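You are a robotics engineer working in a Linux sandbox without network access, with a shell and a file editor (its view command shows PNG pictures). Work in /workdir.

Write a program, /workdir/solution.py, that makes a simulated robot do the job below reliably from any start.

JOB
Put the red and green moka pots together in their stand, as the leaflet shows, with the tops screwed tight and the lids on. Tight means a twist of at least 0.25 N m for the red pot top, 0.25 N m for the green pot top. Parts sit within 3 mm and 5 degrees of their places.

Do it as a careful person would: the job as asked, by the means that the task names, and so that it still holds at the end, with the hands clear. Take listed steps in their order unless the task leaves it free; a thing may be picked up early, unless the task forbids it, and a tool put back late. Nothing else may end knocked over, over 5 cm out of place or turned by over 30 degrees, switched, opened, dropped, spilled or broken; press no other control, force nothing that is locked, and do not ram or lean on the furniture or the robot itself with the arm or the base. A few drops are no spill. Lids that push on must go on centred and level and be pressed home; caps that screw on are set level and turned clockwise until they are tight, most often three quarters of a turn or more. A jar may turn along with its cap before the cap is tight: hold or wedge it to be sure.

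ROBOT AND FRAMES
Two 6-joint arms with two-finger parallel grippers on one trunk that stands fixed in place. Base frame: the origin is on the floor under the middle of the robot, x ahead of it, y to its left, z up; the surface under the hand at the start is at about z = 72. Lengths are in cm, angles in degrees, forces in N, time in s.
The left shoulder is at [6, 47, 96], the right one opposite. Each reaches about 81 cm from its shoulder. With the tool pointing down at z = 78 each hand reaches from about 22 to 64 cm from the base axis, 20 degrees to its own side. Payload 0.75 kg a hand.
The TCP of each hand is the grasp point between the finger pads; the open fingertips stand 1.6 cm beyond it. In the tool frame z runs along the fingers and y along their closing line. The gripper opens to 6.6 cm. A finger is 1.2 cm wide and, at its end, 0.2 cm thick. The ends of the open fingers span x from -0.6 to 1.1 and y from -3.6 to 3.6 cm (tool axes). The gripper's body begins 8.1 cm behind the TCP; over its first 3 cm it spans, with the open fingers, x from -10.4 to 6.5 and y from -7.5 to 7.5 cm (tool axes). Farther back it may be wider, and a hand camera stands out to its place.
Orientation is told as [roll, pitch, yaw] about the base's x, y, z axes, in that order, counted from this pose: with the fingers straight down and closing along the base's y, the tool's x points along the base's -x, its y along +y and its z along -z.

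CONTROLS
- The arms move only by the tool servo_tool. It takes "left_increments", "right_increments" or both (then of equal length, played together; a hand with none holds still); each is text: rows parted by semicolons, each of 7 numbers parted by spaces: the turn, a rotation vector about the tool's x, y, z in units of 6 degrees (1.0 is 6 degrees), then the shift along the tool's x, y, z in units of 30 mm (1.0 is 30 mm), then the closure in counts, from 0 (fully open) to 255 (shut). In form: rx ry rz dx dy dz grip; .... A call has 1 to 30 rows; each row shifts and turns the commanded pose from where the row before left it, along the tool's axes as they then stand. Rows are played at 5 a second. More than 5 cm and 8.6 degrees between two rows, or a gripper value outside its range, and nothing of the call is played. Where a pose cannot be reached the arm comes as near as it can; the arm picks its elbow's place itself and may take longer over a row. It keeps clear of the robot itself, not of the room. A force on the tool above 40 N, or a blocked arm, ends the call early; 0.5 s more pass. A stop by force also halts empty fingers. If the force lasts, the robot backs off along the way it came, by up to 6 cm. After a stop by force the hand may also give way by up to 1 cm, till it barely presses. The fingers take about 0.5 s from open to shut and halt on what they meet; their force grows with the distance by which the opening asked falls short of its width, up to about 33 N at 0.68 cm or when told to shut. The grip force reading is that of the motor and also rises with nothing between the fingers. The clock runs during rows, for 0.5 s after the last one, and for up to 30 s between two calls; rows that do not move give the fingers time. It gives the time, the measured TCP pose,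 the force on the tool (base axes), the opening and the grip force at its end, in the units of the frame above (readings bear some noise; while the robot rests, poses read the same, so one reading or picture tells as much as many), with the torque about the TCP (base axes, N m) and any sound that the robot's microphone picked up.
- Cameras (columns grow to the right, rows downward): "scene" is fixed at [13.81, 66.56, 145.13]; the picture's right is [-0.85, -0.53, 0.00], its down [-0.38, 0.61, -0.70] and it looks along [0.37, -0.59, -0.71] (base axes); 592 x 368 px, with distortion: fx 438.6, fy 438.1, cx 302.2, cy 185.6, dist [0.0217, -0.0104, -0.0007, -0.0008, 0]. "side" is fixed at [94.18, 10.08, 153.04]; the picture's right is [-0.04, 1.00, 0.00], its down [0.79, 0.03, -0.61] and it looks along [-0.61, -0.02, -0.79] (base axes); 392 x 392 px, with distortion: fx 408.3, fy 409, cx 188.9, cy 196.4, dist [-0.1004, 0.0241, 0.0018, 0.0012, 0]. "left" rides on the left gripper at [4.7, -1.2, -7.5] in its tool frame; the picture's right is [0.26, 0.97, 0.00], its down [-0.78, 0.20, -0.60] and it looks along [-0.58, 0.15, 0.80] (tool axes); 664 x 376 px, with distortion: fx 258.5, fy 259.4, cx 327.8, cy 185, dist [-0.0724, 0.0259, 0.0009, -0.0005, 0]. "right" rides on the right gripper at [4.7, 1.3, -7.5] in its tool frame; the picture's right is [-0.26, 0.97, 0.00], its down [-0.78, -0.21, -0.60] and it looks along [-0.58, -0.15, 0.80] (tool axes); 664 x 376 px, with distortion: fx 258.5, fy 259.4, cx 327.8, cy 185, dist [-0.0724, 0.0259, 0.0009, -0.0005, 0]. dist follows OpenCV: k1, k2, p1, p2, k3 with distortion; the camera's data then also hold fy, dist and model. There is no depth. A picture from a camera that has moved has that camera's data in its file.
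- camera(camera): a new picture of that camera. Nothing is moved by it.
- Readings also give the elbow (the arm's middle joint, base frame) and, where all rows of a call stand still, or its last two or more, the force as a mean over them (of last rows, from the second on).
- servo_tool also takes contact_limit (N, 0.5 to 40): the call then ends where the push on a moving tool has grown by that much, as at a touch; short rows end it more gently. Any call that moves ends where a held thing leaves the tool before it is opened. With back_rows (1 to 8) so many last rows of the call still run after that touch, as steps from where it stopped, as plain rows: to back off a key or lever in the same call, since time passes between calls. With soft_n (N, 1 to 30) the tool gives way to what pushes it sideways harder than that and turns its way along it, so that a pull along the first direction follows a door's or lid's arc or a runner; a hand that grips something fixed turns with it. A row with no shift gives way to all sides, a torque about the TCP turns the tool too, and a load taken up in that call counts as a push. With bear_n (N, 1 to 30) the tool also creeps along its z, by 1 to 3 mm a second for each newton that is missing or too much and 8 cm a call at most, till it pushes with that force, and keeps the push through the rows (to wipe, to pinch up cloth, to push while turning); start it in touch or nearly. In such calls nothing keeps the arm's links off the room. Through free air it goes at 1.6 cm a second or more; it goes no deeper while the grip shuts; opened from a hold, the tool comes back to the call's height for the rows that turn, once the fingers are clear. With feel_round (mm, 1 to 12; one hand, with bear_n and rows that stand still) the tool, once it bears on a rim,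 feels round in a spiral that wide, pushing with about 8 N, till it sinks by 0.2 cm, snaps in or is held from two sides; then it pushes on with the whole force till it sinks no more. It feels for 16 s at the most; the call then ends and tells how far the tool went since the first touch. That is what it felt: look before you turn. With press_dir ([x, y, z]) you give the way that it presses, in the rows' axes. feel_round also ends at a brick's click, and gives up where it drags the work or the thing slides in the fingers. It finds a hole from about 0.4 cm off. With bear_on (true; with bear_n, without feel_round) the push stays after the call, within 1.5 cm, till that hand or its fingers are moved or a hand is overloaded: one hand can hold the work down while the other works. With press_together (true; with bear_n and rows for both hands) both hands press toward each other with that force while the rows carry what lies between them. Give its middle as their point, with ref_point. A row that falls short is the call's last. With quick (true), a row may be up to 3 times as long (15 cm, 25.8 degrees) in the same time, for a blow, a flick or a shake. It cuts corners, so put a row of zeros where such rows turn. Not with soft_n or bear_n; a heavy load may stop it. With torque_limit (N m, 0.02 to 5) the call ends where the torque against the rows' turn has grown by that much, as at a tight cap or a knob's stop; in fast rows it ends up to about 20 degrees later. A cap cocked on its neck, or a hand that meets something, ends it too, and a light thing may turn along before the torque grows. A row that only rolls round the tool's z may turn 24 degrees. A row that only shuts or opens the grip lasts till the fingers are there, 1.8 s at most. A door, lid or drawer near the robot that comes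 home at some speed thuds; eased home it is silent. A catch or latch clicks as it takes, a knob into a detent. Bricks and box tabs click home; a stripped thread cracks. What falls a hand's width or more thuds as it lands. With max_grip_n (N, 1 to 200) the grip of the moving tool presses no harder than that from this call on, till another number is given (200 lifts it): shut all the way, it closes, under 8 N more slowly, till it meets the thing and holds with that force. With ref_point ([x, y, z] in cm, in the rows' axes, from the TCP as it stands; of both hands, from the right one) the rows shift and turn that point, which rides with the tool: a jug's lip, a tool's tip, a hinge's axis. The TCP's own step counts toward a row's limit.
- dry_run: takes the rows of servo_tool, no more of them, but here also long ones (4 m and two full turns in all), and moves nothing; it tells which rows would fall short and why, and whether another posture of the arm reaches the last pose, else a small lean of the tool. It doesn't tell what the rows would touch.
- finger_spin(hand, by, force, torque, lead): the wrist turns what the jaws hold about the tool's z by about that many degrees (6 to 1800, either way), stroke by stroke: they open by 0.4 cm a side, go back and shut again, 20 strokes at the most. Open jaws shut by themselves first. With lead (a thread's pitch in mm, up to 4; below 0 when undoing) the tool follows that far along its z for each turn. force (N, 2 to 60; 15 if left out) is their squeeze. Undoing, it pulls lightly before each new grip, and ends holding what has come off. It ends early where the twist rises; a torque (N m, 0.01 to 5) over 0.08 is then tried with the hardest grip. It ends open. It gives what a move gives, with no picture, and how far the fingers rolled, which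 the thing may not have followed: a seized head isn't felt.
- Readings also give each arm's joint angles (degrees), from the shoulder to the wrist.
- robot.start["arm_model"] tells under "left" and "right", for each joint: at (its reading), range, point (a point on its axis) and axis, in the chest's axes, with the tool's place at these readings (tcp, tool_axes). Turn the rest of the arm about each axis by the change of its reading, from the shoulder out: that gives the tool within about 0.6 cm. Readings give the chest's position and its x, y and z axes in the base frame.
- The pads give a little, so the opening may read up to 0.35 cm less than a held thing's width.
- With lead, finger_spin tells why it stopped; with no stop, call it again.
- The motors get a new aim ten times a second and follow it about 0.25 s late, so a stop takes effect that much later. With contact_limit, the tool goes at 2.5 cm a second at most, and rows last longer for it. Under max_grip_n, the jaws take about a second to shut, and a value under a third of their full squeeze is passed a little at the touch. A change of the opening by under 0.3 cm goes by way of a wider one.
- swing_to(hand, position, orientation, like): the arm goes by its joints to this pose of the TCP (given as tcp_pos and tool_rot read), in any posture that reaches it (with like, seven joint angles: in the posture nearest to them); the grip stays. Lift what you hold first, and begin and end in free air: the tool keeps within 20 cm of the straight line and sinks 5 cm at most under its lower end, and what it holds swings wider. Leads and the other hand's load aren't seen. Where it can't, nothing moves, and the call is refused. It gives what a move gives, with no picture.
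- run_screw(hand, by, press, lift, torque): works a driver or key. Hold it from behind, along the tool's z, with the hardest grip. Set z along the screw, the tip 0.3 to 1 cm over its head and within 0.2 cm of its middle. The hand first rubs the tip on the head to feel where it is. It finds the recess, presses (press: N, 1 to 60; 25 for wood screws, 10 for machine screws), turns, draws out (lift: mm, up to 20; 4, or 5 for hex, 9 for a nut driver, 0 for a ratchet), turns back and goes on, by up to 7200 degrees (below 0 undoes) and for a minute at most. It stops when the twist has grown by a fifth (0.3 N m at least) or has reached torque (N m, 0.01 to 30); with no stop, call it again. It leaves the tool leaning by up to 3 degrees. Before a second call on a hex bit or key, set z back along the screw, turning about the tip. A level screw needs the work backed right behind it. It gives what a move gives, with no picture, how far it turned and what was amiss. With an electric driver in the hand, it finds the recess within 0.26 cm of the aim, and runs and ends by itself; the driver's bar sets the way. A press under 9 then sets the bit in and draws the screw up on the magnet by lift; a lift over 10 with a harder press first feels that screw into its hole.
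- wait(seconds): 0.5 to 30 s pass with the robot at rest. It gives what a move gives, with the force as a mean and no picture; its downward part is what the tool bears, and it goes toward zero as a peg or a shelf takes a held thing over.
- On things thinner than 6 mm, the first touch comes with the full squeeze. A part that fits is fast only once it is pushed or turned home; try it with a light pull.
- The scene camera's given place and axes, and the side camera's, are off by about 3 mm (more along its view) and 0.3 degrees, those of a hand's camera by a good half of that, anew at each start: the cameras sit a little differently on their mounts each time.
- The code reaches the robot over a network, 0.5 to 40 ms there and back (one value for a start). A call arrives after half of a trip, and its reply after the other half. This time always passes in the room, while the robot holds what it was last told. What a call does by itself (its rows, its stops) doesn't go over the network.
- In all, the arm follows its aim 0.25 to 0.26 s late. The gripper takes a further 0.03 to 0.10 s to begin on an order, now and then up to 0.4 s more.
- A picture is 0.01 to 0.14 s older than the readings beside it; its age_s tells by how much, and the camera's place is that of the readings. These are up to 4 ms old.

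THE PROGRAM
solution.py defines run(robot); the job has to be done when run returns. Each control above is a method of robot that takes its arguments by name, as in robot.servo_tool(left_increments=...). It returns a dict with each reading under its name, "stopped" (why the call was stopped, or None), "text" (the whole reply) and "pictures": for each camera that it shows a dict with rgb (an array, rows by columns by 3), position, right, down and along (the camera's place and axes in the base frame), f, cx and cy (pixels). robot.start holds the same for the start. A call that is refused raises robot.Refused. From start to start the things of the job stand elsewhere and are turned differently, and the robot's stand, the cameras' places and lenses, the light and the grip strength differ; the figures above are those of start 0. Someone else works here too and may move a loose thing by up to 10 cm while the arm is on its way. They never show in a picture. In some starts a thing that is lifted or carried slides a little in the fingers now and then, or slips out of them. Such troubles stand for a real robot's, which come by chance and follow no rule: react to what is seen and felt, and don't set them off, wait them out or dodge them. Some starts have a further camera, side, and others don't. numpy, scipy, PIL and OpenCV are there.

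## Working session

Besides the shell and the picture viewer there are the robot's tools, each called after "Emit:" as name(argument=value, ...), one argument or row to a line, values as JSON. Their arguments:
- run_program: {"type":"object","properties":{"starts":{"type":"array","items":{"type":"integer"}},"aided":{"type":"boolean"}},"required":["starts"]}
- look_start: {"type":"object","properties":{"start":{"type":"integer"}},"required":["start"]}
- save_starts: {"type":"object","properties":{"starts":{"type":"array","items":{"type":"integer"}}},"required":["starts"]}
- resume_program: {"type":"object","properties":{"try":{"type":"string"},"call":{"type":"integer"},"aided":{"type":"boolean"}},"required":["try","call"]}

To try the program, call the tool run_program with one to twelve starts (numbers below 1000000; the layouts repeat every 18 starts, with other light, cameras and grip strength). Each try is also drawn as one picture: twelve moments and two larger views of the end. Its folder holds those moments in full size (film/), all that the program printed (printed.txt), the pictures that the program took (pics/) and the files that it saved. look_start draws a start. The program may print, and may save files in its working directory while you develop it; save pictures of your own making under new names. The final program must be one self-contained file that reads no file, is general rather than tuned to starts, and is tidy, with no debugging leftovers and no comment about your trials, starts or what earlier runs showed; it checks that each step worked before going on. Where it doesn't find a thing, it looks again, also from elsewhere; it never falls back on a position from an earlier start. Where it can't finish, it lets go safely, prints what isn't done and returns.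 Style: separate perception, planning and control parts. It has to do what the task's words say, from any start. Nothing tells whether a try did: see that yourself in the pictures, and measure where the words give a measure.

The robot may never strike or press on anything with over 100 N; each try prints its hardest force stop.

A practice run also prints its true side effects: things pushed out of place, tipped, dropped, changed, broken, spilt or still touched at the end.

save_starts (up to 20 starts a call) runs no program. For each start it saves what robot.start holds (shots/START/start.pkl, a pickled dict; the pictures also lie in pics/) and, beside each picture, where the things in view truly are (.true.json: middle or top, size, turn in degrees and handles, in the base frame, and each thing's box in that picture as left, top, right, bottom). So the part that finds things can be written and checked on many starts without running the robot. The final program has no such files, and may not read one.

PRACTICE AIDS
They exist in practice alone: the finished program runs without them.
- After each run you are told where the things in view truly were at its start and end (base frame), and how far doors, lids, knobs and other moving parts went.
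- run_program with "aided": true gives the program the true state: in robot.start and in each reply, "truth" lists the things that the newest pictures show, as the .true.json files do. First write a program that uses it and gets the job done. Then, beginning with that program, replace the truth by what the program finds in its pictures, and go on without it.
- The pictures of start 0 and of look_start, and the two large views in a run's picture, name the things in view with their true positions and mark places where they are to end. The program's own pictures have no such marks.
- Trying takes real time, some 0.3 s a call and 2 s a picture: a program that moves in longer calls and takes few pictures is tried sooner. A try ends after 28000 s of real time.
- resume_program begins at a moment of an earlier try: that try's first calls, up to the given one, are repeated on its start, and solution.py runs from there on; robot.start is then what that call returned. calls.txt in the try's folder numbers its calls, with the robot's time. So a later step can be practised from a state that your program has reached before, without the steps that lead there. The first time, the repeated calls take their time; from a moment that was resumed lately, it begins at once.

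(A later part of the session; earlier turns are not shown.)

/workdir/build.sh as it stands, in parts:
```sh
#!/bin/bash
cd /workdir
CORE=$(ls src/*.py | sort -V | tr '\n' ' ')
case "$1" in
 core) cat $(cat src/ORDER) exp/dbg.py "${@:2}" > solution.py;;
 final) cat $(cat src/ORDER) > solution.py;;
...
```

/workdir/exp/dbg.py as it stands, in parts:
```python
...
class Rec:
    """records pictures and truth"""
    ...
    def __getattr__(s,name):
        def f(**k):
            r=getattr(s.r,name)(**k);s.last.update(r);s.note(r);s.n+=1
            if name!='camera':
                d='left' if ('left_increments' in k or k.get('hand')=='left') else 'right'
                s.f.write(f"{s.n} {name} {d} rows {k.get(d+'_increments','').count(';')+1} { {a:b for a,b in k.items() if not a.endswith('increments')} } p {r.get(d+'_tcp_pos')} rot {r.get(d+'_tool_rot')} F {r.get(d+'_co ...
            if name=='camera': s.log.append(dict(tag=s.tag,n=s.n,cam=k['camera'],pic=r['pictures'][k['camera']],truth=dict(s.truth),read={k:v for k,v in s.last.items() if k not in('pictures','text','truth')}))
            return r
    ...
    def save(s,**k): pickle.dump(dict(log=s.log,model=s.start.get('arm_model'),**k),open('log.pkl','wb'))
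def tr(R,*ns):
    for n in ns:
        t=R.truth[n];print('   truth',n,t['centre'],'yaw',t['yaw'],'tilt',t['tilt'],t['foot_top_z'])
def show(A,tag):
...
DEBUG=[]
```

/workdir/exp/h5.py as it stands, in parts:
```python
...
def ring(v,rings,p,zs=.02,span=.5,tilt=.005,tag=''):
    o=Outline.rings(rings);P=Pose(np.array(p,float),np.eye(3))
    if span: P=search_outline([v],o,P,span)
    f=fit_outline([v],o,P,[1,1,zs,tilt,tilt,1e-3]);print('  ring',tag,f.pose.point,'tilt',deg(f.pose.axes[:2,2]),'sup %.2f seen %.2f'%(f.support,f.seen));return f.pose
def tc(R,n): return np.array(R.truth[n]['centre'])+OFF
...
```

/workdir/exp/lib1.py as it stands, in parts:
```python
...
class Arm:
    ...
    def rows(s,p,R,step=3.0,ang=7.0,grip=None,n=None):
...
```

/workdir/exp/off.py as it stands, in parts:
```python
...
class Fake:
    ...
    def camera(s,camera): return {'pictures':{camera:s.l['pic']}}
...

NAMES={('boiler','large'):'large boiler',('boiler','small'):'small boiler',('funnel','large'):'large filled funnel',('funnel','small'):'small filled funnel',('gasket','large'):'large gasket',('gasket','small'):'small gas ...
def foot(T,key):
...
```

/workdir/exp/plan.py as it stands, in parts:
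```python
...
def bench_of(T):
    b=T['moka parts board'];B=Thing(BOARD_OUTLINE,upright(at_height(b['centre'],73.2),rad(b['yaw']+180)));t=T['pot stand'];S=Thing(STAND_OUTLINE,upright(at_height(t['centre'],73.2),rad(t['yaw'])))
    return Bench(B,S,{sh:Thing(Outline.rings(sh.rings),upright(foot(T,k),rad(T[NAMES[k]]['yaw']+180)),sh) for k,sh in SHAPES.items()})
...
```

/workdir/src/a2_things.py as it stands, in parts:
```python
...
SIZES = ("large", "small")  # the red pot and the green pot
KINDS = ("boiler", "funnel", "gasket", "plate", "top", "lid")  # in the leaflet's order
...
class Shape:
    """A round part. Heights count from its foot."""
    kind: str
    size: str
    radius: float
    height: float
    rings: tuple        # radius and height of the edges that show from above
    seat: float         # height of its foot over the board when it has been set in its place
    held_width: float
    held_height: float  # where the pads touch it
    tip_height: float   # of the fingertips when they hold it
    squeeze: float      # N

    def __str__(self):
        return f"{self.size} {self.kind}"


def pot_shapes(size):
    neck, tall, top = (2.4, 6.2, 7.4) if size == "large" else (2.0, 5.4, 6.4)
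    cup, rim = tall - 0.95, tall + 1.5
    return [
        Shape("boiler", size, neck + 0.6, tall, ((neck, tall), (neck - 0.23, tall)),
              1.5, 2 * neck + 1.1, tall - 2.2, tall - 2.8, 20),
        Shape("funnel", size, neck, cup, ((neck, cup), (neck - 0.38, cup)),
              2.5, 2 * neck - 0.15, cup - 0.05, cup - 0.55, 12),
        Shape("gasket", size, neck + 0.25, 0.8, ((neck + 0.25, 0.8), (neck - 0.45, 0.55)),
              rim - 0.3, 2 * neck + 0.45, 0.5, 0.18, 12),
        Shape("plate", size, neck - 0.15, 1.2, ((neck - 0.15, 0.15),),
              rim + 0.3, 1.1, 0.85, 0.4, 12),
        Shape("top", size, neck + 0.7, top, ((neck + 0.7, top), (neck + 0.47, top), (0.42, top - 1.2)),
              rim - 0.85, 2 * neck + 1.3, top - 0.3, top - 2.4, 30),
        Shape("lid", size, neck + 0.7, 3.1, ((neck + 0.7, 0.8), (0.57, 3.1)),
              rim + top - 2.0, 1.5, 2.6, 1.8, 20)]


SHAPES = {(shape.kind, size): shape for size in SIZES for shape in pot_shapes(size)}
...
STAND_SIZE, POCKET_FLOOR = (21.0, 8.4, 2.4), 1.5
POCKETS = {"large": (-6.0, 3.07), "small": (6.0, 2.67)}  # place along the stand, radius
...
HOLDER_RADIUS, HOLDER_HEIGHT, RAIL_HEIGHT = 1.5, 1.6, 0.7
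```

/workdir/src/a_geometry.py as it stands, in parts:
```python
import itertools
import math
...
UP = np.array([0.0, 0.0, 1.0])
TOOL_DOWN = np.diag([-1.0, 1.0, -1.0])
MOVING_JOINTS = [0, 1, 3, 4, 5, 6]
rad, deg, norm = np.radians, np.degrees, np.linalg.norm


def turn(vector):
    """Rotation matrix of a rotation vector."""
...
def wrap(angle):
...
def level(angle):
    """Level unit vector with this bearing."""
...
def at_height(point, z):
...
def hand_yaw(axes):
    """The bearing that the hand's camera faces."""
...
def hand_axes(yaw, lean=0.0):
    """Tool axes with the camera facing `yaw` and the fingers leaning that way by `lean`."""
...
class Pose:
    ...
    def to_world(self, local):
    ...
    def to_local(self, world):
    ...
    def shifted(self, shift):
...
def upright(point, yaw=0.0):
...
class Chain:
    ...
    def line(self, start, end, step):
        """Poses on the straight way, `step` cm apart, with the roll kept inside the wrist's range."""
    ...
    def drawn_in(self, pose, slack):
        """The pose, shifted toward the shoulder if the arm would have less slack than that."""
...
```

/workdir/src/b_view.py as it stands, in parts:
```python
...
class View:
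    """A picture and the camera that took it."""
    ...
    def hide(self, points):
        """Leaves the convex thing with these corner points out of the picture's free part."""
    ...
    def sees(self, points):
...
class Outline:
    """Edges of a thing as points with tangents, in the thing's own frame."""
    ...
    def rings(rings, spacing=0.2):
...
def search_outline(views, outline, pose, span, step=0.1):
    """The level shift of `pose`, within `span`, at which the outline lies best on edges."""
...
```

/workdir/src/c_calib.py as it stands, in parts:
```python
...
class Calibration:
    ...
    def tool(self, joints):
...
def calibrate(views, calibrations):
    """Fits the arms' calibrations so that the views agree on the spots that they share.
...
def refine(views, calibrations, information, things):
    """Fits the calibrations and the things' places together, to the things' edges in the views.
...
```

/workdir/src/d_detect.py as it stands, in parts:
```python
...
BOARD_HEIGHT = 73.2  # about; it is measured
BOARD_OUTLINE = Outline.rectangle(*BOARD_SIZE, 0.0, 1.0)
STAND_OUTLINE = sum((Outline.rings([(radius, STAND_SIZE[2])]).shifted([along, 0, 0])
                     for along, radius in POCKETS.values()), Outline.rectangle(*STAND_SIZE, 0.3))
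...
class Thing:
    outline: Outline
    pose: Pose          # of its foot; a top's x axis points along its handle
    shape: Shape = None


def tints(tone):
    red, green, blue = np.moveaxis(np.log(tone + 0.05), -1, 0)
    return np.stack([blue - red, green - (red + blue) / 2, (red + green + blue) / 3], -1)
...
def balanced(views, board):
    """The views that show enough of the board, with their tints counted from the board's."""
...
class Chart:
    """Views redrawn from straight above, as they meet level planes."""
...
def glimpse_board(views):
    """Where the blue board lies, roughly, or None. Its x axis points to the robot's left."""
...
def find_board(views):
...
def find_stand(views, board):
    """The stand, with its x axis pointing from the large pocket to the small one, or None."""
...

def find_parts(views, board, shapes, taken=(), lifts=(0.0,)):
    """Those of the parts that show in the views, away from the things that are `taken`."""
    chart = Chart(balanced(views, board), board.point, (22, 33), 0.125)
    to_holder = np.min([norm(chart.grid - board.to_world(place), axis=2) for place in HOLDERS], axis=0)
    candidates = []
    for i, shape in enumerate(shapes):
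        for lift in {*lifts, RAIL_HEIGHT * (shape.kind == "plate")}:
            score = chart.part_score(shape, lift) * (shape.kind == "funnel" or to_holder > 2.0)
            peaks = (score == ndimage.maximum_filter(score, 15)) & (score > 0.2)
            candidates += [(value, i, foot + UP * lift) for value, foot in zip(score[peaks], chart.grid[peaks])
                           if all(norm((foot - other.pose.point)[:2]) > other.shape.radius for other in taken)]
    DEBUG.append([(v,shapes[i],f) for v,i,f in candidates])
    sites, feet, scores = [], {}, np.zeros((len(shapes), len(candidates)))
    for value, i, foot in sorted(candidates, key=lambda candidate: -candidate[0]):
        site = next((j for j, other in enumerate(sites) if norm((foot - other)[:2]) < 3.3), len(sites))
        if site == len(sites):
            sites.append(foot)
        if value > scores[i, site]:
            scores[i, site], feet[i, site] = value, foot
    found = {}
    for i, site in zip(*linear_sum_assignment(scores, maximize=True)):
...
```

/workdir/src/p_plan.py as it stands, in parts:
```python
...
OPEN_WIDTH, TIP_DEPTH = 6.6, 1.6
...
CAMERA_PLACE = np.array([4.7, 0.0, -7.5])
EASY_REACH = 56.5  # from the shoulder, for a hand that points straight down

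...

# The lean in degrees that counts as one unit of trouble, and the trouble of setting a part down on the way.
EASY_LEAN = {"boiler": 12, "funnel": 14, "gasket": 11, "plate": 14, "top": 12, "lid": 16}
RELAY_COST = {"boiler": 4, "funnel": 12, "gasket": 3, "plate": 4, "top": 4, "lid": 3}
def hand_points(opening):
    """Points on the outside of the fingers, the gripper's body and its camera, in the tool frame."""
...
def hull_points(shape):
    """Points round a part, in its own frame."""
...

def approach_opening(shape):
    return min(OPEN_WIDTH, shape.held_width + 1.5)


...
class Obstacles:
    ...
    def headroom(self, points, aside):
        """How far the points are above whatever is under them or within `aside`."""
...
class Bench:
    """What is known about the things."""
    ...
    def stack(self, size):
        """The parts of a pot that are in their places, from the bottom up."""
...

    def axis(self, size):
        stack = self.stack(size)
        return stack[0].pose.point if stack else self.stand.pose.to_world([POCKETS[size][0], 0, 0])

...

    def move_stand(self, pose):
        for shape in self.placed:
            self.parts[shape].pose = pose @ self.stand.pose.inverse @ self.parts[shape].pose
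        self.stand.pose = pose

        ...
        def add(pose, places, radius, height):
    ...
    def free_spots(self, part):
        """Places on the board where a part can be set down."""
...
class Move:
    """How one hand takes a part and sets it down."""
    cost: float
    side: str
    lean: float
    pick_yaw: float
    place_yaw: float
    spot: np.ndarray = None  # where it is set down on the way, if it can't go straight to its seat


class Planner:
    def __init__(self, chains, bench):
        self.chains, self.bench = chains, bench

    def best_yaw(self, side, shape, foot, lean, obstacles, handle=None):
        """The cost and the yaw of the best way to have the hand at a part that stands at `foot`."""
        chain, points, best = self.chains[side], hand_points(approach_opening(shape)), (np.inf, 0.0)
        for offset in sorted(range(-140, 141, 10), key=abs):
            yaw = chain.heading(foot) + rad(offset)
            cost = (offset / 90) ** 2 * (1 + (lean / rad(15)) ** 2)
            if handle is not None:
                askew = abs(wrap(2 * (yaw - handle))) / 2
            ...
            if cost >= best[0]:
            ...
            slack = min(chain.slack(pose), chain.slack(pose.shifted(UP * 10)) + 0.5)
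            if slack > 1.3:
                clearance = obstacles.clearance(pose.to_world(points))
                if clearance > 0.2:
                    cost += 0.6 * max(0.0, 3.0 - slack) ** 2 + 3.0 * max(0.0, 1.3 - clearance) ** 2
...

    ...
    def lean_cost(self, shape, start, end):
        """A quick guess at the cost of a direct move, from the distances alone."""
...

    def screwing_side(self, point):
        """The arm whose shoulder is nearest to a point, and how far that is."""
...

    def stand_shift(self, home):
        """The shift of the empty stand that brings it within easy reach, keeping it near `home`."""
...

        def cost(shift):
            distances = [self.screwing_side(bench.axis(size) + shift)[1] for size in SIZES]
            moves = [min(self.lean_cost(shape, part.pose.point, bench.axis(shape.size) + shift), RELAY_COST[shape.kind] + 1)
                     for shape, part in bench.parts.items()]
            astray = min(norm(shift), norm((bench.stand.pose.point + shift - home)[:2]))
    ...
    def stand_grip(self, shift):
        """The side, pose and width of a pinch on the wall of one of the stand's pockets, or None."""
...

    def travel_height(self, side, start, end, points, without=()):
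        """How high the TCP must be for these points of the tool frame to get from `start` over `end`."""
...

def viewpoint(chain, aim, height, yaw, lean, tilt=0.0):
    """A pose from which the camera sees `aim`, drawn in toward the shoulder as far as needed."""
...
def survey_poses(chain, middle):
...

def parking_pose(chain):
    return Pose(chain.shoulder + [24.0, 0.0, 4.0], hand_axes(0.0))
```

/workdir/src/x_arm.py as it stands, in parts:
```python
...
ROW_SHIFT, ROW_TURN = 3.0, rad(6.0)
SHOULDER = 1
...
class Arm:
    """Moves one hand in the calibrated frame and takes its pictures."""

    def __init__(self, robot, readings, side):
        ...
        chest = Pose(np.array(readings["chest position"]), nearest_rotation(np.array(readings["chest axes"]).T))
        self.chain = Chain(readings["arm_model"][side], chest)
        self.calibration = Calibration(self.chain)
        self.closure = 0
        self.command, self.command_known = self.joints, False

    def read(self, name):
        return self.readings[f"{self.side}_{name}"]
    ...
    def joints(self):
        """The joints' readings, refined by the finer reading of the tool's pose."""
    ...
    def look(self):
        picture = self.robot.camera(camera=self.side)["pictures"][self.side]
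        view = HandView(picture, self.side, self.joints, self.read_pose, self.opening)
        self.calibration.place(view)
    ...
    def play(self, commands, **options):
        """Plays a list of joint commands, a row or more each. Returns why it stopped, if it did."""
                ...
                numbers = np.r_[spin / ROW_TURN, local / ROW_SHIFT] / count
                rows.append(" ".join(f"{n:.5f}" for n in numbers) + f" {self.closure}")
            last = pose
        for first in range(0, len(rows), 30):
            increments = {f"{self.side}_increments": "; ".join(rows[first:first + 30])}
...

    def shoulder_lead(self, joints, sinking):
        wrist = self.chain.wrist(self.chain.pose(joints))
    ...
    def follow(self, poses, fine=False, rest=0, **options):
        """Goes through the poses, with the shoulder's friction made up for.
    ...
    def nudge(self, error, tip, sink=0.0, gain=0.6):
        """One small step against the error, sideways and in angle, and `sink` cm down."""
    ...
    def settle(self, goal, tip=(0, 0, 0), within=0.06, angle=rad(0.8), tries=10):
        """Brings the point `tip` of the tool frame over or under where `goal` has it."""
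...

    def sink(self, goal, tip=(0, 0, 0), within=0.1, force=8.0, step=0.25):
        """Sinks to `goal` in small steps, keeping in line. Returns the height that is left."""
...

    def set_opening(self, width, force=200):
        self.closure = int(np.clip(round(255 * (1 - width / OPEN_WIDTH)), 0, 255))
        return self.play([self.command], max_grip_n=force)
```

```bash
cd /workdir; python3 - <<'E'
import re
def sub(f,a,b,n=1):
    s=open(f).read(); assert s.count(a)>=1,(f,a); open(f,'w').write(s.replace(a,b) if n==0 else s.replace(a,b,n))

# ---- things
s=open('src/a2_things.py').read()
s=s.replace('''    seat: float         # height of its foot over the board when it has been set in its place
''','''    seat: float         # height of its foot over the board when it has been set in its place
    entry: float        # how far over its seat it meets the part under it
''')
s=s.replace('''        return f"{self.size} {self.kind}"
''','''        return f"{self.size} {self.kind}"

    @property
    def overlap(self):
        """How far the fingers reach down beside it."""
        return self.height - self.tip_height
''')
s=s.replace("1.5, 2 * neck + 1.1","1.5, 0.9, 2 * neck + 1.1").replace("2.5, 2 * neck - 0.15","2.5, 3.0, 2 * neck - 0.15").replace("rim - 0.3, 2","rim - 0.3, 0.4, 2").replace("rim + 0.3, 1.1","rim + 0.3, 0.3, 1.1").replace("rim - 0.85, 2","rim - 0.85, 1.4, 2").replace("rim + top - 2.0, 1.5","rim + top - 2.0, 0.7, 1.5")
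open('src/a2_things.py','w').write(s)

# ---- detect
sub('src/d_detect.py','''    DEBUG.append([(v,shapes[i],f) for v,i,f in candidates])
''','')
sub('src/d_detect.py','''def find_parts(views, board, shapes, taken=(), lifts=(0.0,)):
    """Those of the parts that show in the views, away from the things that are `taken`."""
    chart = Chart(balanced(views, board), board.point, (22, 33), 0.125)
''','''def find_parts(views, board, shapes, taken=(), lifts=(0.0,), near=None):
    """Those of the parts that show in the views, away from the things that are `taken`."""
    area = (board.point, (22, 33)) if near is None else (at_height(near, board.point[2]), (17, 17))
    chart = Chart(balanced(views, board), *area, 0.125)
''')
open('src/d_detect.py','a').write('''def measure(view, thing, span=0.0, rise=0.1, tilt=0.005):
    """The pose of a thing that is about where it is thought to be, or None if it isn't there.

    It may be `span` to the side, `rise` higher or lower, and tilted by `tilt`.
    """
    pose = search_outline([view], thing.outline, thing.pose, span) if span else thing.pose
    fit = fit_outline([view], thing.outline, pose, [1, 1, rise, tilt, tilt, 1e-3 if thing.shape else 0.03])
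    return fit.pose if fit.seen > 0.1 and fit.support > 0.5 else None


''')

# ---- arm
s=open('src/x_arm.py').read()
a=s.index("        for first in range(0, len(rows), 30):");b=s.index("    def shoulder_lead")
s=s[:a]+'''        stopped = self.send(rows, **options)
        if not stopped:
            self.command = commands[-1]
        return stopped

    def send(self, rows, **options):
        for first in range(0, len(rows), 30):
            increments = "; ".join(f"{row} {self.closure}" for row in rows[first:first + 30])
            reply = self.robot.servo_tool(**{f"{self.side}_increments": increments}, **options)
            self.readings.update(reply)
            if reply["stopped"]:
                self.forget_command()
                return reply["stopped"]
        return None

    def forget_command(self):
        self.command, self.command_known = self.joints, False

'''+s[b:]
s=s.replace('''rows.append(" ".join(f"{n:.5f}" for n in numbers) + f" {self.closure}")''','''rows.append(" ".join(f"{n:.5f}" for n in numbers))''')
s=s.replace('''        self.command, self.command_known = self.joints, False

    def read''','''        self.forget_command()

    def read''')
a=s.index("    def sink(");b=s.index("    def set_opening")
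s=s[:a]+'''    def sink(self, goal, tip=(0, 0, 0), within=0.1, force=3.5, step=0.25):
        """Sinks to `goal` in small steps, keeping in line, unless it meets something first.

        Returns the height that is left.
        """
        waited, pushes = 0, [self.push]
        for _ in range(80):
            error = self.error(goal, tip)
            if -error[2] < 0.08 or self.push > 1.5 * max(np.median(pushes), 2.5) + force:
                break
            waited = waited + 1 if norm(error[:2]) > within and waited < 3 else 0
            if self.nudge(error, tip, 0.0 if waited else min(step, max(-error[2] * 0.7, 0.1))):
                break
            pushes.append(self.push)
        return -self.error(goal, tip)[2]

    def rise(self, height, tip=(0, 0, 0), step=0.5):
        """Rises in small steps, keeping in line."""
        goal, command = self.pose.shifted(UP * height), self.command.copy()
        command[SHOULDER] = self.joints[SHOULDER] + 0.8 * self.shoulder_lead(self.joints, False)
        stopped = self.play([command])
        for _ in range(30):
            error = self.error(goal, tip)
            if stopped or error[2] < 0.1:
                break
            stopped = self.nudge(error, tip, -step)
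        return stopped

    @property
    def roll_room(self):
        """How far the hand can still roll clockwise."""
        return self.chain.roll(self.pose) + ROLL_RANGE

    def roll(self, angle, speed, pause=0, **options):
        """Rolls the hand clockwise, `speed` a row, after so many still rows."""
        count = math.ceil(angle / speed)
        stopped = self.send(["0 0 0 0 0 0"] * pause + [f"0 0 {angle / count / ROW_TURN:.4f} 0 0 0"] * count, **options)
        self.forget_command()
        return stopped

'''+s[b:]
open('src/x_arm.py','w').write(s)
sub('src/a_geometry.py','MOVING_JOINTS = [0, 1, 3, 4, 5, 6]\nrad, deg, norm = np.radians, np.degrees, np.linalg.norm\n','MOVING_JOINTS = [0, 1, 3, 4, 5, 6]\nrad, deg, norm = np.radians, np.degrees, np.linalg.norm\nROLL_RANGE = rad(166)  # of the last joint, either way, with some to spare\n')

# ---- plan
s=open('src/p_plan.py').read()
a=s.index("    def axis(self");b=s.index("    def move_stand")
s=s[:a]+'''    def loose(self):
        """The parts that aren't in their places yet, in the leaflet's order."""
        return [self.parts[SHAPES[kind, size]] for kind in KINDS for size in SIZES
                if SHAPES[kind, size] not in self.placed]

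    def base(self, size):
        """The thing that the next part of a pot goes onto."""
        return ([self.stand] + self.stack(size))[-1]

    def pocket(self, size):
        return self.stand.pose.to_world([POCKETS[size][0], 0, 0])

    def axis(self, size):
        return self.base(size).pose.point if self.stack(size) else self.pocket(size)

    def seat(self, shape):
        return at_height(self.axis(shape.size), self.floor + shape.seat)

    def align_stack(self, size, point):
        for part in self.stack(size):
            part.pose = upright(at_height(point, part.pose.point[2]), part.pose.yaw)

'''+s[b:]
s=s.replace('''    spot: np.ndarray = None  # where it is set down on the way, if it can't go straight to its seat
''','''    spot: np.ndarray = None  # where it is set down on the way, if it can't go straight to its seat


@dataclass
class Hold:
    """A part in a hand."""
    part: Thing
    move: Move
    grasp: Pose  # of the part, in the tool frame

    def hand_pose(self, foot, yaw):
        """Where the hand is, with this yaw, when the part stands upright at `foot`."""
        return upright(foot, yaw - hand_yaw(self.grasp.axes.T)) @ self.grasp.inverse
''')
s=s.replace('''            if slack > 1.3:
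                clearance = obstacles.clearance(pose.to_world(points))
''','''            if slack > 1.3 and pose.to_world(BODY_EDGE)[2] > self.bench.floor + 1.0:
                clearance = obstacles.clearance(pose.to_world(points))
''')
s=s.replace('''EASY_REACH =''','''BODY_EDGE = np.array([-10.4, 0.0, -8.1])  # the lowest point of the gripper's body when it leans
EASY_REACH =''')
s=s.replace('''    def screwing_side(self, point):''','''    def destination(self, hold):
        """Where the held part goes, as a spot on the board or None for its seat, and the hand's yaw there."""
        part, move, bench = hold.part, hold.move, self.bench
        obstacles = bench.obstacles([part, *bench.stack(part.shape.size)])
        wanted = bench.seat(part.shape) if move.spot is None else move.spot
        spots = sorted(bench.free_spots(part), key=lambda spot: norm(spot - wanted))
        for spot in [None] * (move.spot is None) + spots:
            cost, yaw = self.best_yaw(move.side, part.shape, wanted if spot is None else spot, move.lean, obstacles)
            if np.isfinite(cost):
                return spot, yaw
        return None

    def screwing_side(self, point):''')
s=s.replace('''    def stand_shift(self, home):''','''    def screwing_grip(self, side, top):
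        """The grip on a top, clear of its handle, from which the hand can roll farthest."""
        chain = self.chains[side]
        heading = chain.heading(top.pose.point)
        rolls = [wrap(top.pose.yaw + rad(half + askew) - heading) for half in (0, 180) for askew in range(-20, 21, 4)]
        point = top.pose.point + UP * (top.shape.tip_height + TIP_DEPTH)
        return Pose(point, hand_axes(heading + max(roll for roll in rolls if roll < ROLL_RANGE)))

    def stand_shift(self, home):''')
s=s.replace('''            moves = [min(self.lean_cost(shape, part.pose.point, bench.axis(shape.size) + shift), RELAY_COST[shape.kind] + 1)
                     for shape, part in bench.parts.items()]''','''            moves = [min(self.lean_cost(part.shape, part.pose.point, bench.axis(part.shape.size) + shift),
                         RELAY_COST[part.shape.kind] + 1) for part in bench.loose()]''')
a=s.index("    def travel_height");b=s.index("def viewpoint")
s=s[:a]+'''    def safe_height(self, poses, points, without=()):
        """How high the TCP must be in these poses for these points of the tool frame to clear the things."""
        swept = np.vstack([Pose(at_height(pose.point, 0.0), pose.axes).to_world(points) for pose in poses])
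        return 2.0 - min(self.bench.obstacles(without).headroom(swept, 1.5), swept[:, 2].min() - self.bench.floor)

    def raised(self, pose, points, without=()):
        return Pose(at_height(pose.point, max(pose.point[2], self.safe_height([pose], points, without))), pose.axes)

    def route(self, side, start, goal, points, without=()):
        """Poses that take these points of the tool frame up, over the things and down to `goal`."""
        chain = self.chains[side]
        way = [start] + chain.line(start, goal, 1.5)
        height = self.safe_height(way, points, without)
        if norm((goal.point - start.point)[:2]) > 10:  # someone may have put a tall part in the way
            tallest = max([part.shape.height for part in self.bench.loose()], default=0.0)
            height = max(height, self.bench.floor + tallest + 1.5 - min((points @ pose.axes[2]).min() for pose in way))
        up, over = (Pose(at_height(pose.point, max(pose.point[2], height)), pose.axes) for pose in (start, goal))
        near = Pose(at_height(goal.point, min(goal.point[2] + 2.0, over.point[2])), goal.axes)
        legs = ((start, up, 2.0), (up, over, 3.0), (over, near, 2.0), (near, goal, 0.7))
        return [pose for leg in legs for pose in chain.line(*leg)]

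    def peek_pose(self, side, goal, points, view, target, without):
        """A pose near `goal` from which the camera sees the target's points past what the hand holds."""
        chain, options = self.chains[side], []
        for back, aside in itertools.product((-3, -1.5, 0, 1.5), (-8, -6.5, -5, 0, 5, 6.5, 8)):
            shift = aside * goal.axes[:, 1] - back * level(hand_yaw(goal.axes))
            pose = chain.drawn_in(self.raised(goal.shifted(shift), points, without), 1.0)
            seen = view.sees(view.tool.to_world(pose.to_local(target))).mean()
            options.append((seen - 0.03 * norm(pose.point - goal.point), pose))
        return max(options, key=lambda option: option[0])[1]


'''+s[b:]
open('src/p_plan.py','w').write(s)
E
cat > src/y_job.py <<'E'
# ======================================================================================
# Control: the job
# ======================================================================================

MOST_SETBACKS = 6  # in one step
DROP_HEIGHT = 0.8  # a funnel is let go this far over its seat, where the fingers still clear the boiler


class Setback(Exception):
    """A step didn't work. `lost` is the thing that has to be looked for, if there is one."""

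    def __init__(self, text, lost=None):
        super().__init__(text)
        self.lost = lost


class Impasse(Exception):
    """The job can't be finished."""


class Job:
    def __init__(self, robot):
        self.readings = dict(robot.start)
        self.arms = {side: Arm(robot, self.readings, side) for side in ("left", "right")}
        self.arm = self.arms["right"]  # the one that is out over the board
        self.bench = self.planner = self.hold = self.stand_home = None
        self.drags, self.tight = 0, set()

    # ---------------------------------------------------------------------------- moving

    def hand_and_load(self):
        """Points round the hand and what it holds, in the tool frame, and the things that it holds."""
        points = hand_points(self.arm.opening)
        if self.hold is None:
            return points, []
        return np.vstack([points, self.hold.grasp.to_world(hull_points(self.hold.part.shape))]), [self.hold.part]

    def expect_free(self, stopped):
        if stopped:
            raise Setback(f"the {self.arm.side} arm was stopped: {stopped}")

    def travel(self, goal):
        arm = self.arm
        if self.planner is None:
            poses = arm.chain.line(arm.pose, goal, 4.0)
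        else:
            poses = self.planner.route(arm.side, arm.pose, goal, *self.hand_and_load())
        self.expect_free(arm.follow(poses, rest=1))

    def park(self):
        self.travel(parking_pose(self.arm.chain))

    def use(self, side):
        if side != self.arm.side:
            self.park()
            self.arm = self.arms[side]
        return self.arm

    def look_from(self, pose):
        if self.planner is not None:
            pose = self.arm.chain.drawn_in(self.planner.raised(pose, *self.hand_and_load()), 1.0)
        self.travel(pose)
        return self.arm.look()

    # --------------------------------------------------------------------------- finding

    def look_over_board(self, middle):
        views = []
        for side in sorted(self.arms, key=lambda side: side != self.arm.side):
            views += [self.look_from(pose) for pose in survey_poses(self.use(side).chain, middle)]
        return views

    def first_survey(self):
        """Calibrates the arms and finds the board, the stand and the parts."""
        glimpse = glimpse_board([self.arms[name].view(picture) if name in self.arms else View(picture)
                                 for name, picture in self.readings["pictures"].items()])
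        middle = np.array([45.0, 0.0, BOARD_HEIGHT]) if glimpse is None else glimpse.point
        calibrations = {side: arm.calibration for side, arm in self.arms.items()}
        self.use("left")
        views = []
        for shift in SURVEY_SHIFTS:
            views += self.look_over_board(middle + shift)
            information = calibrate(views, calibrations)
            board = find_board(views)
            stand = board and find_stand(views, board.pose)
            if stand is None:
                continue
            board.pose.point[2], middle = stand.pose.point[2], board.pose.point
            parts = find_parts(views, board.pose, list(SHAPES.values()))
            if len(parts) == len(SHAPES):
                refine(views, calibrations, information, [stand, *parts.values()])
                board.pose.point[2] = stand.pose.point[2]
                self.bench, self.stand_home = Bench(board, stand, parts), stand.pose.point
                self.planner = Planner({side: arm.chain for side, arm in self.arms.items()}, self.bench)
                return
        raise Impasse("not all the things were found")

    def locate(self, thing, views, near=None):
        """Updates the place of a thing from the views. Tells whether it showed in them."""
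        bench = self.bench
        if thing is bench.stand:
            found = find_stand(views, bench.board.pose)
            if found:
                bench.move_stand(upright(at_height(found.pose.point, bench.floor), found.pose.yaw))
        else:
            others = [part for part in bench.parts.values() if part is not thing]
            found = find_parts(views, bench.board.pose, [thing.shape], others, RESTING_HEIGHTS, near).get(thing.shape)
            if found:
                thing.pose = found.pose
        return found is not None

    def search(self, thing):
        """Looks for a thing that isn't where it was: nearby first, then all over the board."""
        point = at_height(thing.pose.point, self.bench.floor)
        views = [self.look_from(pose) for pose in nearby_poses(self.arm.chain, self.arm.pose, point)]
        if self.hold:
            for view in views:
                view.hide((view.tool @ self.hold.grasp).to_world(hull_points(self.hold.part.shape)))
        if self.locate(thing, views, point):
            return
        if self.hold:
            raise Impasse("the stand can't be found")
        for shift in SURVEY_SHIFTS:
            if self.locate(thing, self.look_over_board(self.bench.board.pose.point + shift)):
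                return
        raise Impasse(f"the {thing} can't be found")

    def check_stand(self, view):
        stand = self.bench.stand
        for shape in self.bench.placed:
            view.hide(self.bench.parts[shape].pose.to_world(hull_points(shape)))
        pose = measure(view, stand, span=0.8)
        if pose is None:
            raise Setback("the stand isn't where it was", stand)
        shift = norm((pose.point - stand.pose.point)[:2])
        stand.pose = upright(at_height(pose.point, self.bench.floor), pose.yaw)
        return shift

    def check_stack(self, view, size):
        base = self.bench.base(size)
        if base is self.bench.stand:
            self.check_stand(view)
            return
        pose = measure(view, base, span=0.8)
        if pose is None:
            raise Setback(f"the {base} isn't where it was", self.bench.stand)
        self.bench.align_stack(size, pose.to_world([0, 0, base.shape.rings[0][1]]))

    def check_hold(self, view):
        """Measures how the part sits in the hand, and leaves it out of the view."""
        part = self.hold.part
        part.pose = view.tool @ self.hold.grasp
        pose = measure(view, part, span=0.6, rise=0.3, tilt=0.03)
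        if pose is None:
            raise Setback(f"the {part} isn't in the hand as it was", part)
        part.pose, self.hold.grasp = pose, view.tool.inverse @ pose
        view.hide(pose.to_world(hull_points(part.shape)))

    # ------------------------------------------------------------------ picking and placing

    def close_on(self, goal, depth, width, squeeze, thing):
        """Lowers the open fingers `depth` deep beside a thing, to `goal`, and grips it."""
        arm = self.arm
        room = np.clip((arm.opening - width) / 4, 0.1, 0.2)
        self.expect_free(arm.move(goal.shifted(UP * (depth + 0.9)), 0.7, fine=True))
        arm.settle(goal, FINGERTIP, within=0.7 * room)
        if arm.sink(goal, FINGERTIP, within=room, step=0.4) > 0.35:
            arm.rise(depth)
            raise Setback(f"the fingers met something on their way to the {thing}")
        arm.set_opening(0.0, squeeze)
        if abs(arm.opening - width) > 0.45:
            self.open_and_rise(width, depth)
            raise Setback(f"the fingers missed the {thing}", thing)

    def open_and_rise(self, width, depth):
        self.hold = None
        self.arm.set_opening(open_width(width))
        self.arm.rise(depth + 0.3, FINGERTIP)

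    def pick(self, part):
        shape, move = part.shape, self.planner.move(part)
        if move is None:
            raise Impasse(f"no hand can bring the {part} to its place")
        arm = self.use(move.side)
        arm.aim_opening(open_width(shape.held_width))
        self.travel(hand_pose(shape, part.pose.point + UP * look_height(shape), move.pick_yaw, move.lean))
        pose = measure(arm.look(), part, span=0.8, tilt=0.02)
        if pose is None:
            raise Setback(f"the {part} isn't where it was", part)
        part.pose = pose
        foot = pose.to_world([0, 0, shape.held_height]) - UP * shape.held_height
        self.close_on(hand_pose(shape, foot, move.pick_yaw, move.lean), shape.overlap, shape.held_width,
                      shape.squeeze, part)
        self.hold = Hold(part, move, arm.pose.inverse @ pose)
        self.hold.view = arm.look()
        self.check_hold(self.hold.view)
        self.expect_free(arm.rise(HOLDER_HEIGHT + 0.2 if shape.kind == "funnel" else 0.7, self.hold.grasp.point))

    def put(self):
        destination = self.planner.destination(self.hold)
        if destination is None:
            raise Impasse(f"there is no room to set the {self.hold.part} down")
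        spot, yaw = destination
        if spot is None:
            self.put_in_place(yaw)
        else:
            self.put_aside(spot, yaw)

    def lower(self, foot, yaw, entry, depth):
        """Lowers the held part toward `foot` and `depth` beyond. Returns how high over it it ends."""
        hold = self.hold
        goal = hold.hand_pose(foot, yaw)
        tip = hold.grasp.to_world([0, 0, max(0.0, hold.part.shape.overlap < 1 and hold.part.shape.held_height)])
        self.travel(goal.shifted(UP * (entry + 1.1)))
        self.arm.settle(goal, tip)
        return self.arm.sink(goal.shifted(-UP * depth), tip) - depth

    def let_go(self):
        """Lets go of the held part and returns where it then lies, or None."""
        part, arm = self.hold.part, self.arm
        self.open_and_rise(part.shape.held_width, part.shape.overlap)
        self.expect_free(arm.move(arm.pose.shifted(UP * 2.5), 1.0, fine=True, rest=1))
        pose = measure(arm.look(), part, span=0.8, rise=0.3, tilt=0.05)
        if pose is None:
            raise Setback(f"the {part} didn't stay where it was put", part)
        part.pose = pose

    def put_aside(self, spot, yaw):
        hold = self.hold
        self.check_hold(self.look_from(hold.hand_pose(spot + UP * 3.0, yaw)))
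        self.lower(spot, yaw, 0.3, 0.6)
        hold.part.pose = self.arm.pose @ hold.grasp
        self.let_go()

    def put_in_place(self, yaw):
        hold, arm, bench = self.hold, self.arm, self.bench
        part, shape, base = hold.part, hold.part.shape, bench.base(hold.part.shape.size)
        points, load = self.hand_and_load()
        above = self.planner.raised(hold.hand_pose(bench.seat(shape), yaw), points, load)
        target = base.pose.to_world(base.outline.points)
        self.travel(self.planner.peek_pose(arm.side, above, points, hold.view, target, load))
        view = arm.look()
        self.check_hold(view)
        self.check_stack(view, shape.size)
        drop = DROP_HEIGHT * (shape.kind == "funnel")
        gap = self.lower(bench.seat(shape) + UP * drop, yaw, shape.entry - drop, 0.0 if drop else 0.6)
        view = arm.look()
        self.check_hold(view)
        if self.check_stand(view) > 0.6 or gap > 0.6:
            arm.rise(shape.entry, hold.grasp.point)
            raise Setback(f"the {part} didn't go in")
        seat = bench.seat(shape)
        part.pose = part.pose.shifted(-UP * drop)
        self.let_go()
        middle = part.pose.to_world([0, 0, shape.rings[0][1]])
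        if norm((middle - seat)[:2]) > 0.35 or abs(part.pose.point[2] - seat[2]) > 0.35 or part.pose.tilt > rad(4.5):
            raise Setback(f"the {part} doesn't sit right")
        part.pose = upright(seat, part.pose.yaw)
        bench.placed.add(shape)
        bench.align_stack(shape.size, middle)

    def drag_stand(self, shift):
        """Slides the stand by a pinch on the wall of an empty pocket."""
        stand, grip = self.bench.stand, self.planner.stand_grip(shift)
        if grip is None:
            self.drags += 1
            return
        side, goal, width = grip
        local = stand.pose.inverse @ goal
        arm = self.use(side)
        arm.aim_opening(open_width(width))
        self.travel(goal.shifted(UP * 7.0))
        self.check_stand(arm.look())
        self.close_on(stand.pose @ local, 0.7, width, 20, stand)
        self.drags += 1
        start = arm.pose
        for share in (0.5, 1.0):
            self.expect_free(arm.move(start.shifted(shift * share), 0.5, fine=True))
        self.bench.move_stand(stand.pose.shifted(at_height(arm.pose.point - start.point, 0.0)))
        self.open_and_rise(width, 0.7)
        self.check_stand(self.look_from(arm.pose.shifted(UP * 6.0)))

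    # -------------------------------------------------------------------------- screwing

    def grip_top(self, top):
        arm, shape = self.arm, top.shape
        self.release_top(top)
        arm.aim_opening(OPEN_WIDTH)
        self.travel(self.planner.screwing_grip(arm.side, top).shifted(UP * look_height(shape)))
        view = arm.look()
        pose = measure(view, top, span=0.8, rise=0.3, tilt=0.02)
        if pose is None:
            raise Setback(f"the {top} isn't where it was", self.bench.stand)
        top.pose = pose
        self.bench.align_stack(shape.size, pose.to_world([0, 0, shape.height]))
        self.close_on(self.planner.screwing_grip(arm.side, top), shape.overlap, shape.held_width, 200, top)

    def release_top(self, top):
        if self.arm.closure == 255:
            depth = top.pose.point[2] + top.shape.height - self.arm.pose.to_world(FINGERTIP)[2]
            self.open_and_rise(top.shape.held_width, depth)

    def turn_top(self, top, angle, least, speed, **options):
        """Turns a top clockwise in strokes of at least `least`. Returns why it stopped early, if it did."""
        arm = self.arm
        while angle > rad(4):
            if arm.closure < 255 or arm.roll_room < min(angle, least):
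                self.grip_top(top)
            room = arm.roll_room
            stopped = arm.roll(min(angle, room), speed, **options)
            turned = room - arm.roll_room
            top.pose, angle = top.pose.turned(-UP * turned, top.pose.point), angle - turned
            if stopped:
                return stopped
        return None

    def screw(self, top):
        arm = self.use(self.planner.screwing_side(top.pose.point)[0])
        self.turn_top(top, rad(1080), rad(20), rad(12), bear_n=8, torque_limit=0.12)
        self.turn_top(top, rad(60), rad(60), rad(3), pause=10, bear_n=20, torque_limit=0.5)
        twist = arm.read("moment")[2]
        if twist < 0.4:
            self.release_top(top)
            raise Setback(f"the {top} isn't tight yet")
        astray = (top.pose.yaw - self.bench.stand.pose.yaw - np.pi + rad(15)) % (2 * np.pi) - rad(15)
        self.turn_top(top, astray, rad(20), rad(12))
        self.release_top(top)
        self.expect_free(arm.move(arm.pose.shifted(UP * 2.5), 1.0, fine=True, rest=1))
        pose = measure(arm.look(), top, span=0.8, rise=0.3, tilt=0.05)
        if pose is None:
            raise Setback(f"the {top} isn't where it was", self.bench.stand)
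        top.pose = pose
        self.bench.align_stack(top.shape.size, pose.to_world([0, 0, top.shape.height]))
        self.tight.add(top.shape)

    # ----------------------------------------------------------------------- the whole job

    def step(self):
        """Does the next thing that has to be done. Returns False when nothing is left."""
        bench = self.bench
        tops = [bench.parts[shape] for shape in bench.placed - self.tight if shape.kind == "top"]
        if self.hold:
            self.put()
        elif tops:
            self.screw(tops[0])
        elif not bench.placed and self.drags < 2 and (shift := self.planner.stand_shift(self.stand_home)).any():
            self.drag_stand(shift)
        elif bench.loose():
            self.pick(bench.loose()[0])
        else:
            return False
        return True

    def recover(self, setback):
        if self.hold and setback.lost is self.hold.part:
            self.open_and_rise(self.hold.part.shape.held_width, self.hold.part.shape.overlap)
        if setback.lost:
            self.search(setback.lost)

    def work(self):
        setbacks, pending = collections.Counter(), None
        while True:
            try:
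                if pending:
                    self.recover(pending)
                    pending = None
                if not self.step():
                    return
            except Setback as setback:
                print(f"Setback: {setback}")
                progress, pending = len(self.bench.placed) + len(self.tight), setback
                setbacks[progress] += 1
                if setbacks[progress] > MOST_SETBACKS:
                    raise Impasse(str(setback)) from setback


def run(robot):
    job = Job(robot)
    try:
        job.first_survey()
        job.work()
        print("Both pots are put together.")
    except (Impasse, Setback, robot.Refused) as error:
        print(f"Not finished: {error}")
    job.park()
E
python3 - <<'E'
import os
os.chdir('/workdir')
def sub(f,a,b,n=1):
    s=open(f).read(); assert s.count(a)>=1,(f,a); open(f,'w').write(s.replace(a,b) if n==0 else s.replace(a,b,n))
sub('src/a_geometry.py','import itertools','import collections\nimport itertools')
sub('src/p_plan.py','''def approach_opening(shape):
    return min(OPEN_WIDTH, shape.held_width + 1.5)
''','''def open_width(width):
    """How wide the fingers open beside a thing of this width."""
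    return min(OPEN_WIDTH, width + 1.5)


def look_height(shape):
    """How far over its grip on a part the hand stops to look at it."""
    return max(3.5, shape.overlap + 2.0)
''')
sub('src/p_plan.py','approach_opening(shape)','open_width(shape.held_width)',0)
sub('src/p_plan.py','''PAD = ''','''FINGERTIP = np.array([0.0, 0.0, TIP_DEPTH])
PAD = ''')
sub('src/p_plan.py','''    grasp: Pose  # of the part, in the tool frame
''','''    grasp: Pose        # of the part, in the tool frame
    view: View = None  # shows what the hand and the part hide from the camera
''')
sub('src/p_plan.py','''
# The lean in degrees''','''SURVEY_SHIFTS = np.array([(0.0, 0.0, 0.0), (-4.0, 5.0, -1.0), (3.0, -5.0, 2.0)])  # for looking again

# The lean in degrees''')
sub('src/p_plan.py','''def parking_pose''','''def nearby_poses(chain, hand, point):
    """Poses over a point that look all round it, with the hand leaning as it does now."""
    yaws = chain.heading(point) + rad([-120, 0, 120]) * (1 if chain.roll(hand) < 0 else -1)
    return [Pose(point + UP * 19.0 + 3.0 * level(yaw), turn(UP * (yaw - hand_yaw(hand.axes))) @ hand.axes)
            for yaw in yaws]


def parking_pose''')
sub('src/d_detect.py','''    shape: Shape = None
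''','''    shape: Shape = None

    def __str__(self):
        return str(self.shape or "stand")
''')
sub('src/d_detect.py','''BOARD_OUTLINE = ''','''RESTING_HEIGHTS = (0.0, -1.2, POCKET_FLOOR, STAND_SIZE[2])  # over the board: it, the table, a pocket, the stand
BOARD_OUTLINE = ''')
sub('src/x_arm.py','''        picture = self.robot.camera(camera=self.side)["pictures"][self.side]
        view =''','''        return self.view(self.robot.camera(camera=self.side)["pictures"][self.side])

    def view(self, picture):
        view =''')
sub('src/x_arm.py','''    def set_opening(self, width, force=200):
        self.closure = int(np.clip(round(255 * (1 - width / OPEN_WIDTH)), 0, 255))
''','''    def aim_opening(self, width):
        """Sets the opening that the fingers take with the next move."""
        self.closure = int(np.clip(round(255 * (1 - width / OPEN_WIDTH)), 0, 255))

    def set_opening(self, width, force=200):
        self.aim_opening(width)
''')
open('src/ORDER','w').write('src/a_geometry.py src/a2_things.py src/b_view.py src/c_calib.py src/d_detect.py src/p_plan.py src/x_arm.py src/y_job.py\n')
E
cat > exp/j1.py <<'E'
# dev wrapper: records pictures, fits, truth and job states
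import time,traceback,copy,os,sys
NAMES={('boiler','large'):'large boiler',('boiler','small'):'small boiler',('funnel','large'):'large filled funnel',('funnel','small'):'small filled funnel',('gasket','large'):'large gasket',('gasket','small'):'small gasket',('plate','large'):'large filter plate',('plate','small'):'small filter plate',('top','large'):'red pot top',('top','small'):'green pot top',('lid','large'):'red pot lid',('lid','small'):'green pot lid'}
G={'fits':[]};LOG=open('log.txt','w')
def log(*a): print(*a,file=LOG,flush=True)
def tfoot(thing):
    T=G['R'].truth;n=NAMES[thing.shape.kind,thing.shape.size] if thing.shape else 'pot stand'
    if n not in T: return None,None
    t=T[n];c=at_height(t['centre'],t['foot_top_z'][0])
    return (c+1.6*level(rad(t['yaw'])) if thing.shape and thing.shape.kind=='top' else c),t
_fit=fit_outline
def fit_outline(*a,**k):
    G['fit']=_fit(*a,**k);return G['fit']
_measure=measure
def measure(view,thing,*a,**k):
    prior=thing.pose;r=_measure(view,thing,*a,**k);f=G['fit'];c,t=tfoot(thing);who=sys._getframe(1).f_code.co_name;who2=sys._getframe(2).f_code.co_name
    i=len(G['R'].log)-1
    G['fits'].append(dict(pic=i,who=who,who2=who2,key=thing.shape and (thing.shape.kind,thing.shape.size),prior=(prior.point,prior.axes),fit=(f.pose.point,f.pose.axes),support=f.support,seen=f.seen,free=np.packbits(view.free>.5),cal=G['job'].arms[view.side].calibration.values.copy()))
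    log('  [%d #%d] %s/%s %s'%(i,G['R'].n,who2,who,thing),f.pose.point,'d',f.pose.point-prior.point,'tilt',deg(f.pose.axes[:2,2]).round(1),'sup %.2f seen %.2f'%(f.support,f.seen),'' if r else 'NONE','' if c is None else '| true %s off %s t%s y%s'%(c.round(1),f.pose.point-c,t['tilt'],t['yaw']))
    return r
def state(job):
    b=job.bench;P=lambda p:(p.point,p.axes);h=job.hold
    return dict(arms={s:(a.calibration.values,a.command,a.command_known,a.closure) for s,a in job.arms.items()},side=job.arm.side,board=P(b.board.pose),stand=P(b.stand.pose),parts={(s.kind,s.size):P(p.pose) for s,p in b.parts.items()},placed=[(s.kind,s.size) for s in b.placed],tight=[(s.kind,s.size) for s in job.tight],home=job.stand_home,drags=job.drags,hold=h and ((h.part.shape.kind,h.part.shape.size),dict(vars(h.move)),P(h.grasp)),model=job.readings['arm_model'])
def restore(job,S):
    for s,a in job.arms.items(): a.calibration.values,a.command,a.command_known,a.closure=S['arms'][s]
    job.arm=job.arms[S['side']]
    job.bench=b=Bench(Thing(BOARD_OUTLINE,Pose(*S['board'])),Thing(STAND_OUTLINE,Pose(*S['stand'])),{SHAPES[k]:Thing(Outline.rings(SHAPES[k].rings),Pose(*p),SHAPES[k]) for k,p in S['parts'].items()})
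    b.placed={SHAPES[k] for k in S['placed']};job.tight={SHAPES[k] for k in S['tight']};job.stand_home=S['home'];job.drags=S['drags']
    job.planner=Planner({s:a.chain for s,a in job.arms.items()},b)
    if S['hold']:
        k,m,g=S['hold'];job.hold=Hold(b.parts[SHAPES[k]],Move(**m),Pose(*g));job.hold.view=job.arm.look();job.check_hold(job.hold.view)
def wrapm(cls,name,before=None,after=None):
    f=getattr(cls,name)
    def g(s,*a,**k):
        n=G['R'].n
        if before: before(s,*a,**k)
        r=f(s,*a,**k)
        if after: after(s,n,r,*a,**k)
        return r
    g.__code__=g.__code__.replace(co_name=name);setattr(cls,name,g)
def brief(A):
    L=A.readings;d=A.side;P=A.pose
    return 'p %s F %s M %s w %s %s'%(P.point,L[d+'_contact_force'],L[d+'_moment'],L[d+'_grip_width'],L[d+'_finger_force'])
def b_step(job):
    n=G['R'].n+G['n0'];G['states'][n]=copy.deepcopy(state(job));log('== step at call',n,'t %.0f real %.0f'%(job.readings['time_s'],time.time()-G['t0']))
    if G.get('stop') and G['stop'](job): raise Impasse('dev stop')
wrapm(Job,'step',b_step)
wrapm(Job,'recover',lambda j,s:log('!! SETBACK',s,'| lost',s.lost))
wrapm(Planner,'move',after=lambda p,n,m,part:log('pick',part,m and '%s lean %.0f yaw %.0f->%.0f cost %.1f spot %s'%(m.side,deg(m.lean),deg(m.pick_yaw),deg(m.place_yaw),m.cost,m.spot)))
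wrapm(Job,'drag_stand',lambda j,s:log('drag',s))
wrapm(Arm,'settle',after=lambda A,n,r,goal,tip=(0,0,0),**k:log('  settle',r,G['R'].n-n,A.error(goal,tip)[:3],deg(A.error(goal,tip)[3:])))
wrapm(Arm,'sink',after=lambda A,n,r,goal,tip=(0,0,0),**k:log('  sink left %.2f'%r,G['R'].n-n,A.error(goal,tip)[:2],brief(A)))
def b_rise(A,*a,**k): G['p']=A.pose.point
wrapm(Arm,'rise',b_rise,lambda A,n,r,*a,**k:log('  rise',G['R'].n-n,A.pose.point-G['p'],r or ''))
wrapm(Arm,'set_opening',after=lambda A,n,r,*a,**k:log('  grip',a,brief(A),r or ''))
def b_roll(A,*a,**k): G['room']=A.roll_room
wrapm(Arm,'roll',b_roll,lambda A,n,r,ang,*a,**k:log('  roll %.0f did %.0f'%(deg(ang),deg(G['room']-A.roll_room)),k,'#',G['R'].n,brief(A),'tilt %.1f'%deg(A.pose.tilt),(r or '')[:90]))
wrapm(Job,'check_hold',after=lambda j,n,r,v:log('    grasp',j.hold.grasp.point,deg(j.hold.grasp.axes[:2,2]).round(1)))
_run=run
def dev_run(robot,resume=None,stop=None):
    R=G['R']=Rec(robot);G.update(states={},t0=time.time(),n0=0,stop=stop)
    init=Job.__init__
    if resume:
        S=pickle.load(open('/workdir/runs/%s/states.pkl'%resume[0],'rb'))[resume[1]];G['n0']=resume[1];R.start=dict(R.start,arm_model=S['model'])
        Job.first_survey=lambda job:restore(job,S)
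    def init2(job,r): init(job,r);G['job']=job
    Job.__init__=init2
    try: _run(R)
    except Exception: traceback.print_exc(file=sys.stdout)
    finally:
        print('calls',R.n,'pics',len(R.log),'t',R.last['time_s'],'real %.0f'%(time.time()-G['t0']))
        pickle.dump(G['states'],open('states.pkl','wb'));R.save(fits=G['fits'])
E
cat > exp/go.py <<'E'
def run(robot): dev_run(robot)
E
./build.sh core exp/j1.py exp/go.py; sed -n 1,12p src/a2_things.py >/dev/null; grep -n "Shape(" -A1 src/a2_things.py; head -5 runs/012_start0/calls.txt
```

```text
37:        Shape("boiler", size, neck + 0.6, tall, ((neck, tall), (neck - 0.23, tall)),
38-              1.5, 0.9, 2 * neck + 1.1, tall - 2.2, tall - 2.8, 20),
39:        Shape("funnel", size, neck, cup, ((neck, cup), (neck - 0.38, cup)),
40-              2.5, 3.0, 2 * neck - 0.15, cup - 0.05, cup - 0.55, 12),
41:        Shape("gasket", size, neck + 0.25, 0.8, ((neck + 0.25, 0.8), (neck - 0.45, 0.55)),
42-              rim - 0.3, 0.4, 2 * neck + 0.45, 0.5, 0.18, 12),
43:        Shape("plate", size, neck - 0.15, 1.2, ((neck - 0.15, 0.15),),
44-              rim + 0.3, 0.3, 1.1, 0.85, 0.4, 12),
45:        Shape("top", size, neck + 0.7, top, ((neck + 0.7, top), (neck + 0.47, top), (0.42, top - 1.2)),
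46-              rim - 0.85, 1.4, 2 * neck + 1.3, top - 0.3, top - 2.4, 30),
47:        Shape("lid", size, neck + 0.7, 3.1, ((neck + 0.7, 0.8), (0.57, 3.1)),
48-              rim + top - 2.0, 0.7, 1.5, 2.6, 1.8, 20)]
1 2.4 s servo_tool
2 4.4 s servo_tool
3 6.1 s servo_tool
4 6.1 s camera
5 8.2 s servo_tool
```

```bash
cd /workdir; python3 -m pyflakes solution.py 2>&1 | head
```

```text
python3.13: No module named pyflakes
```

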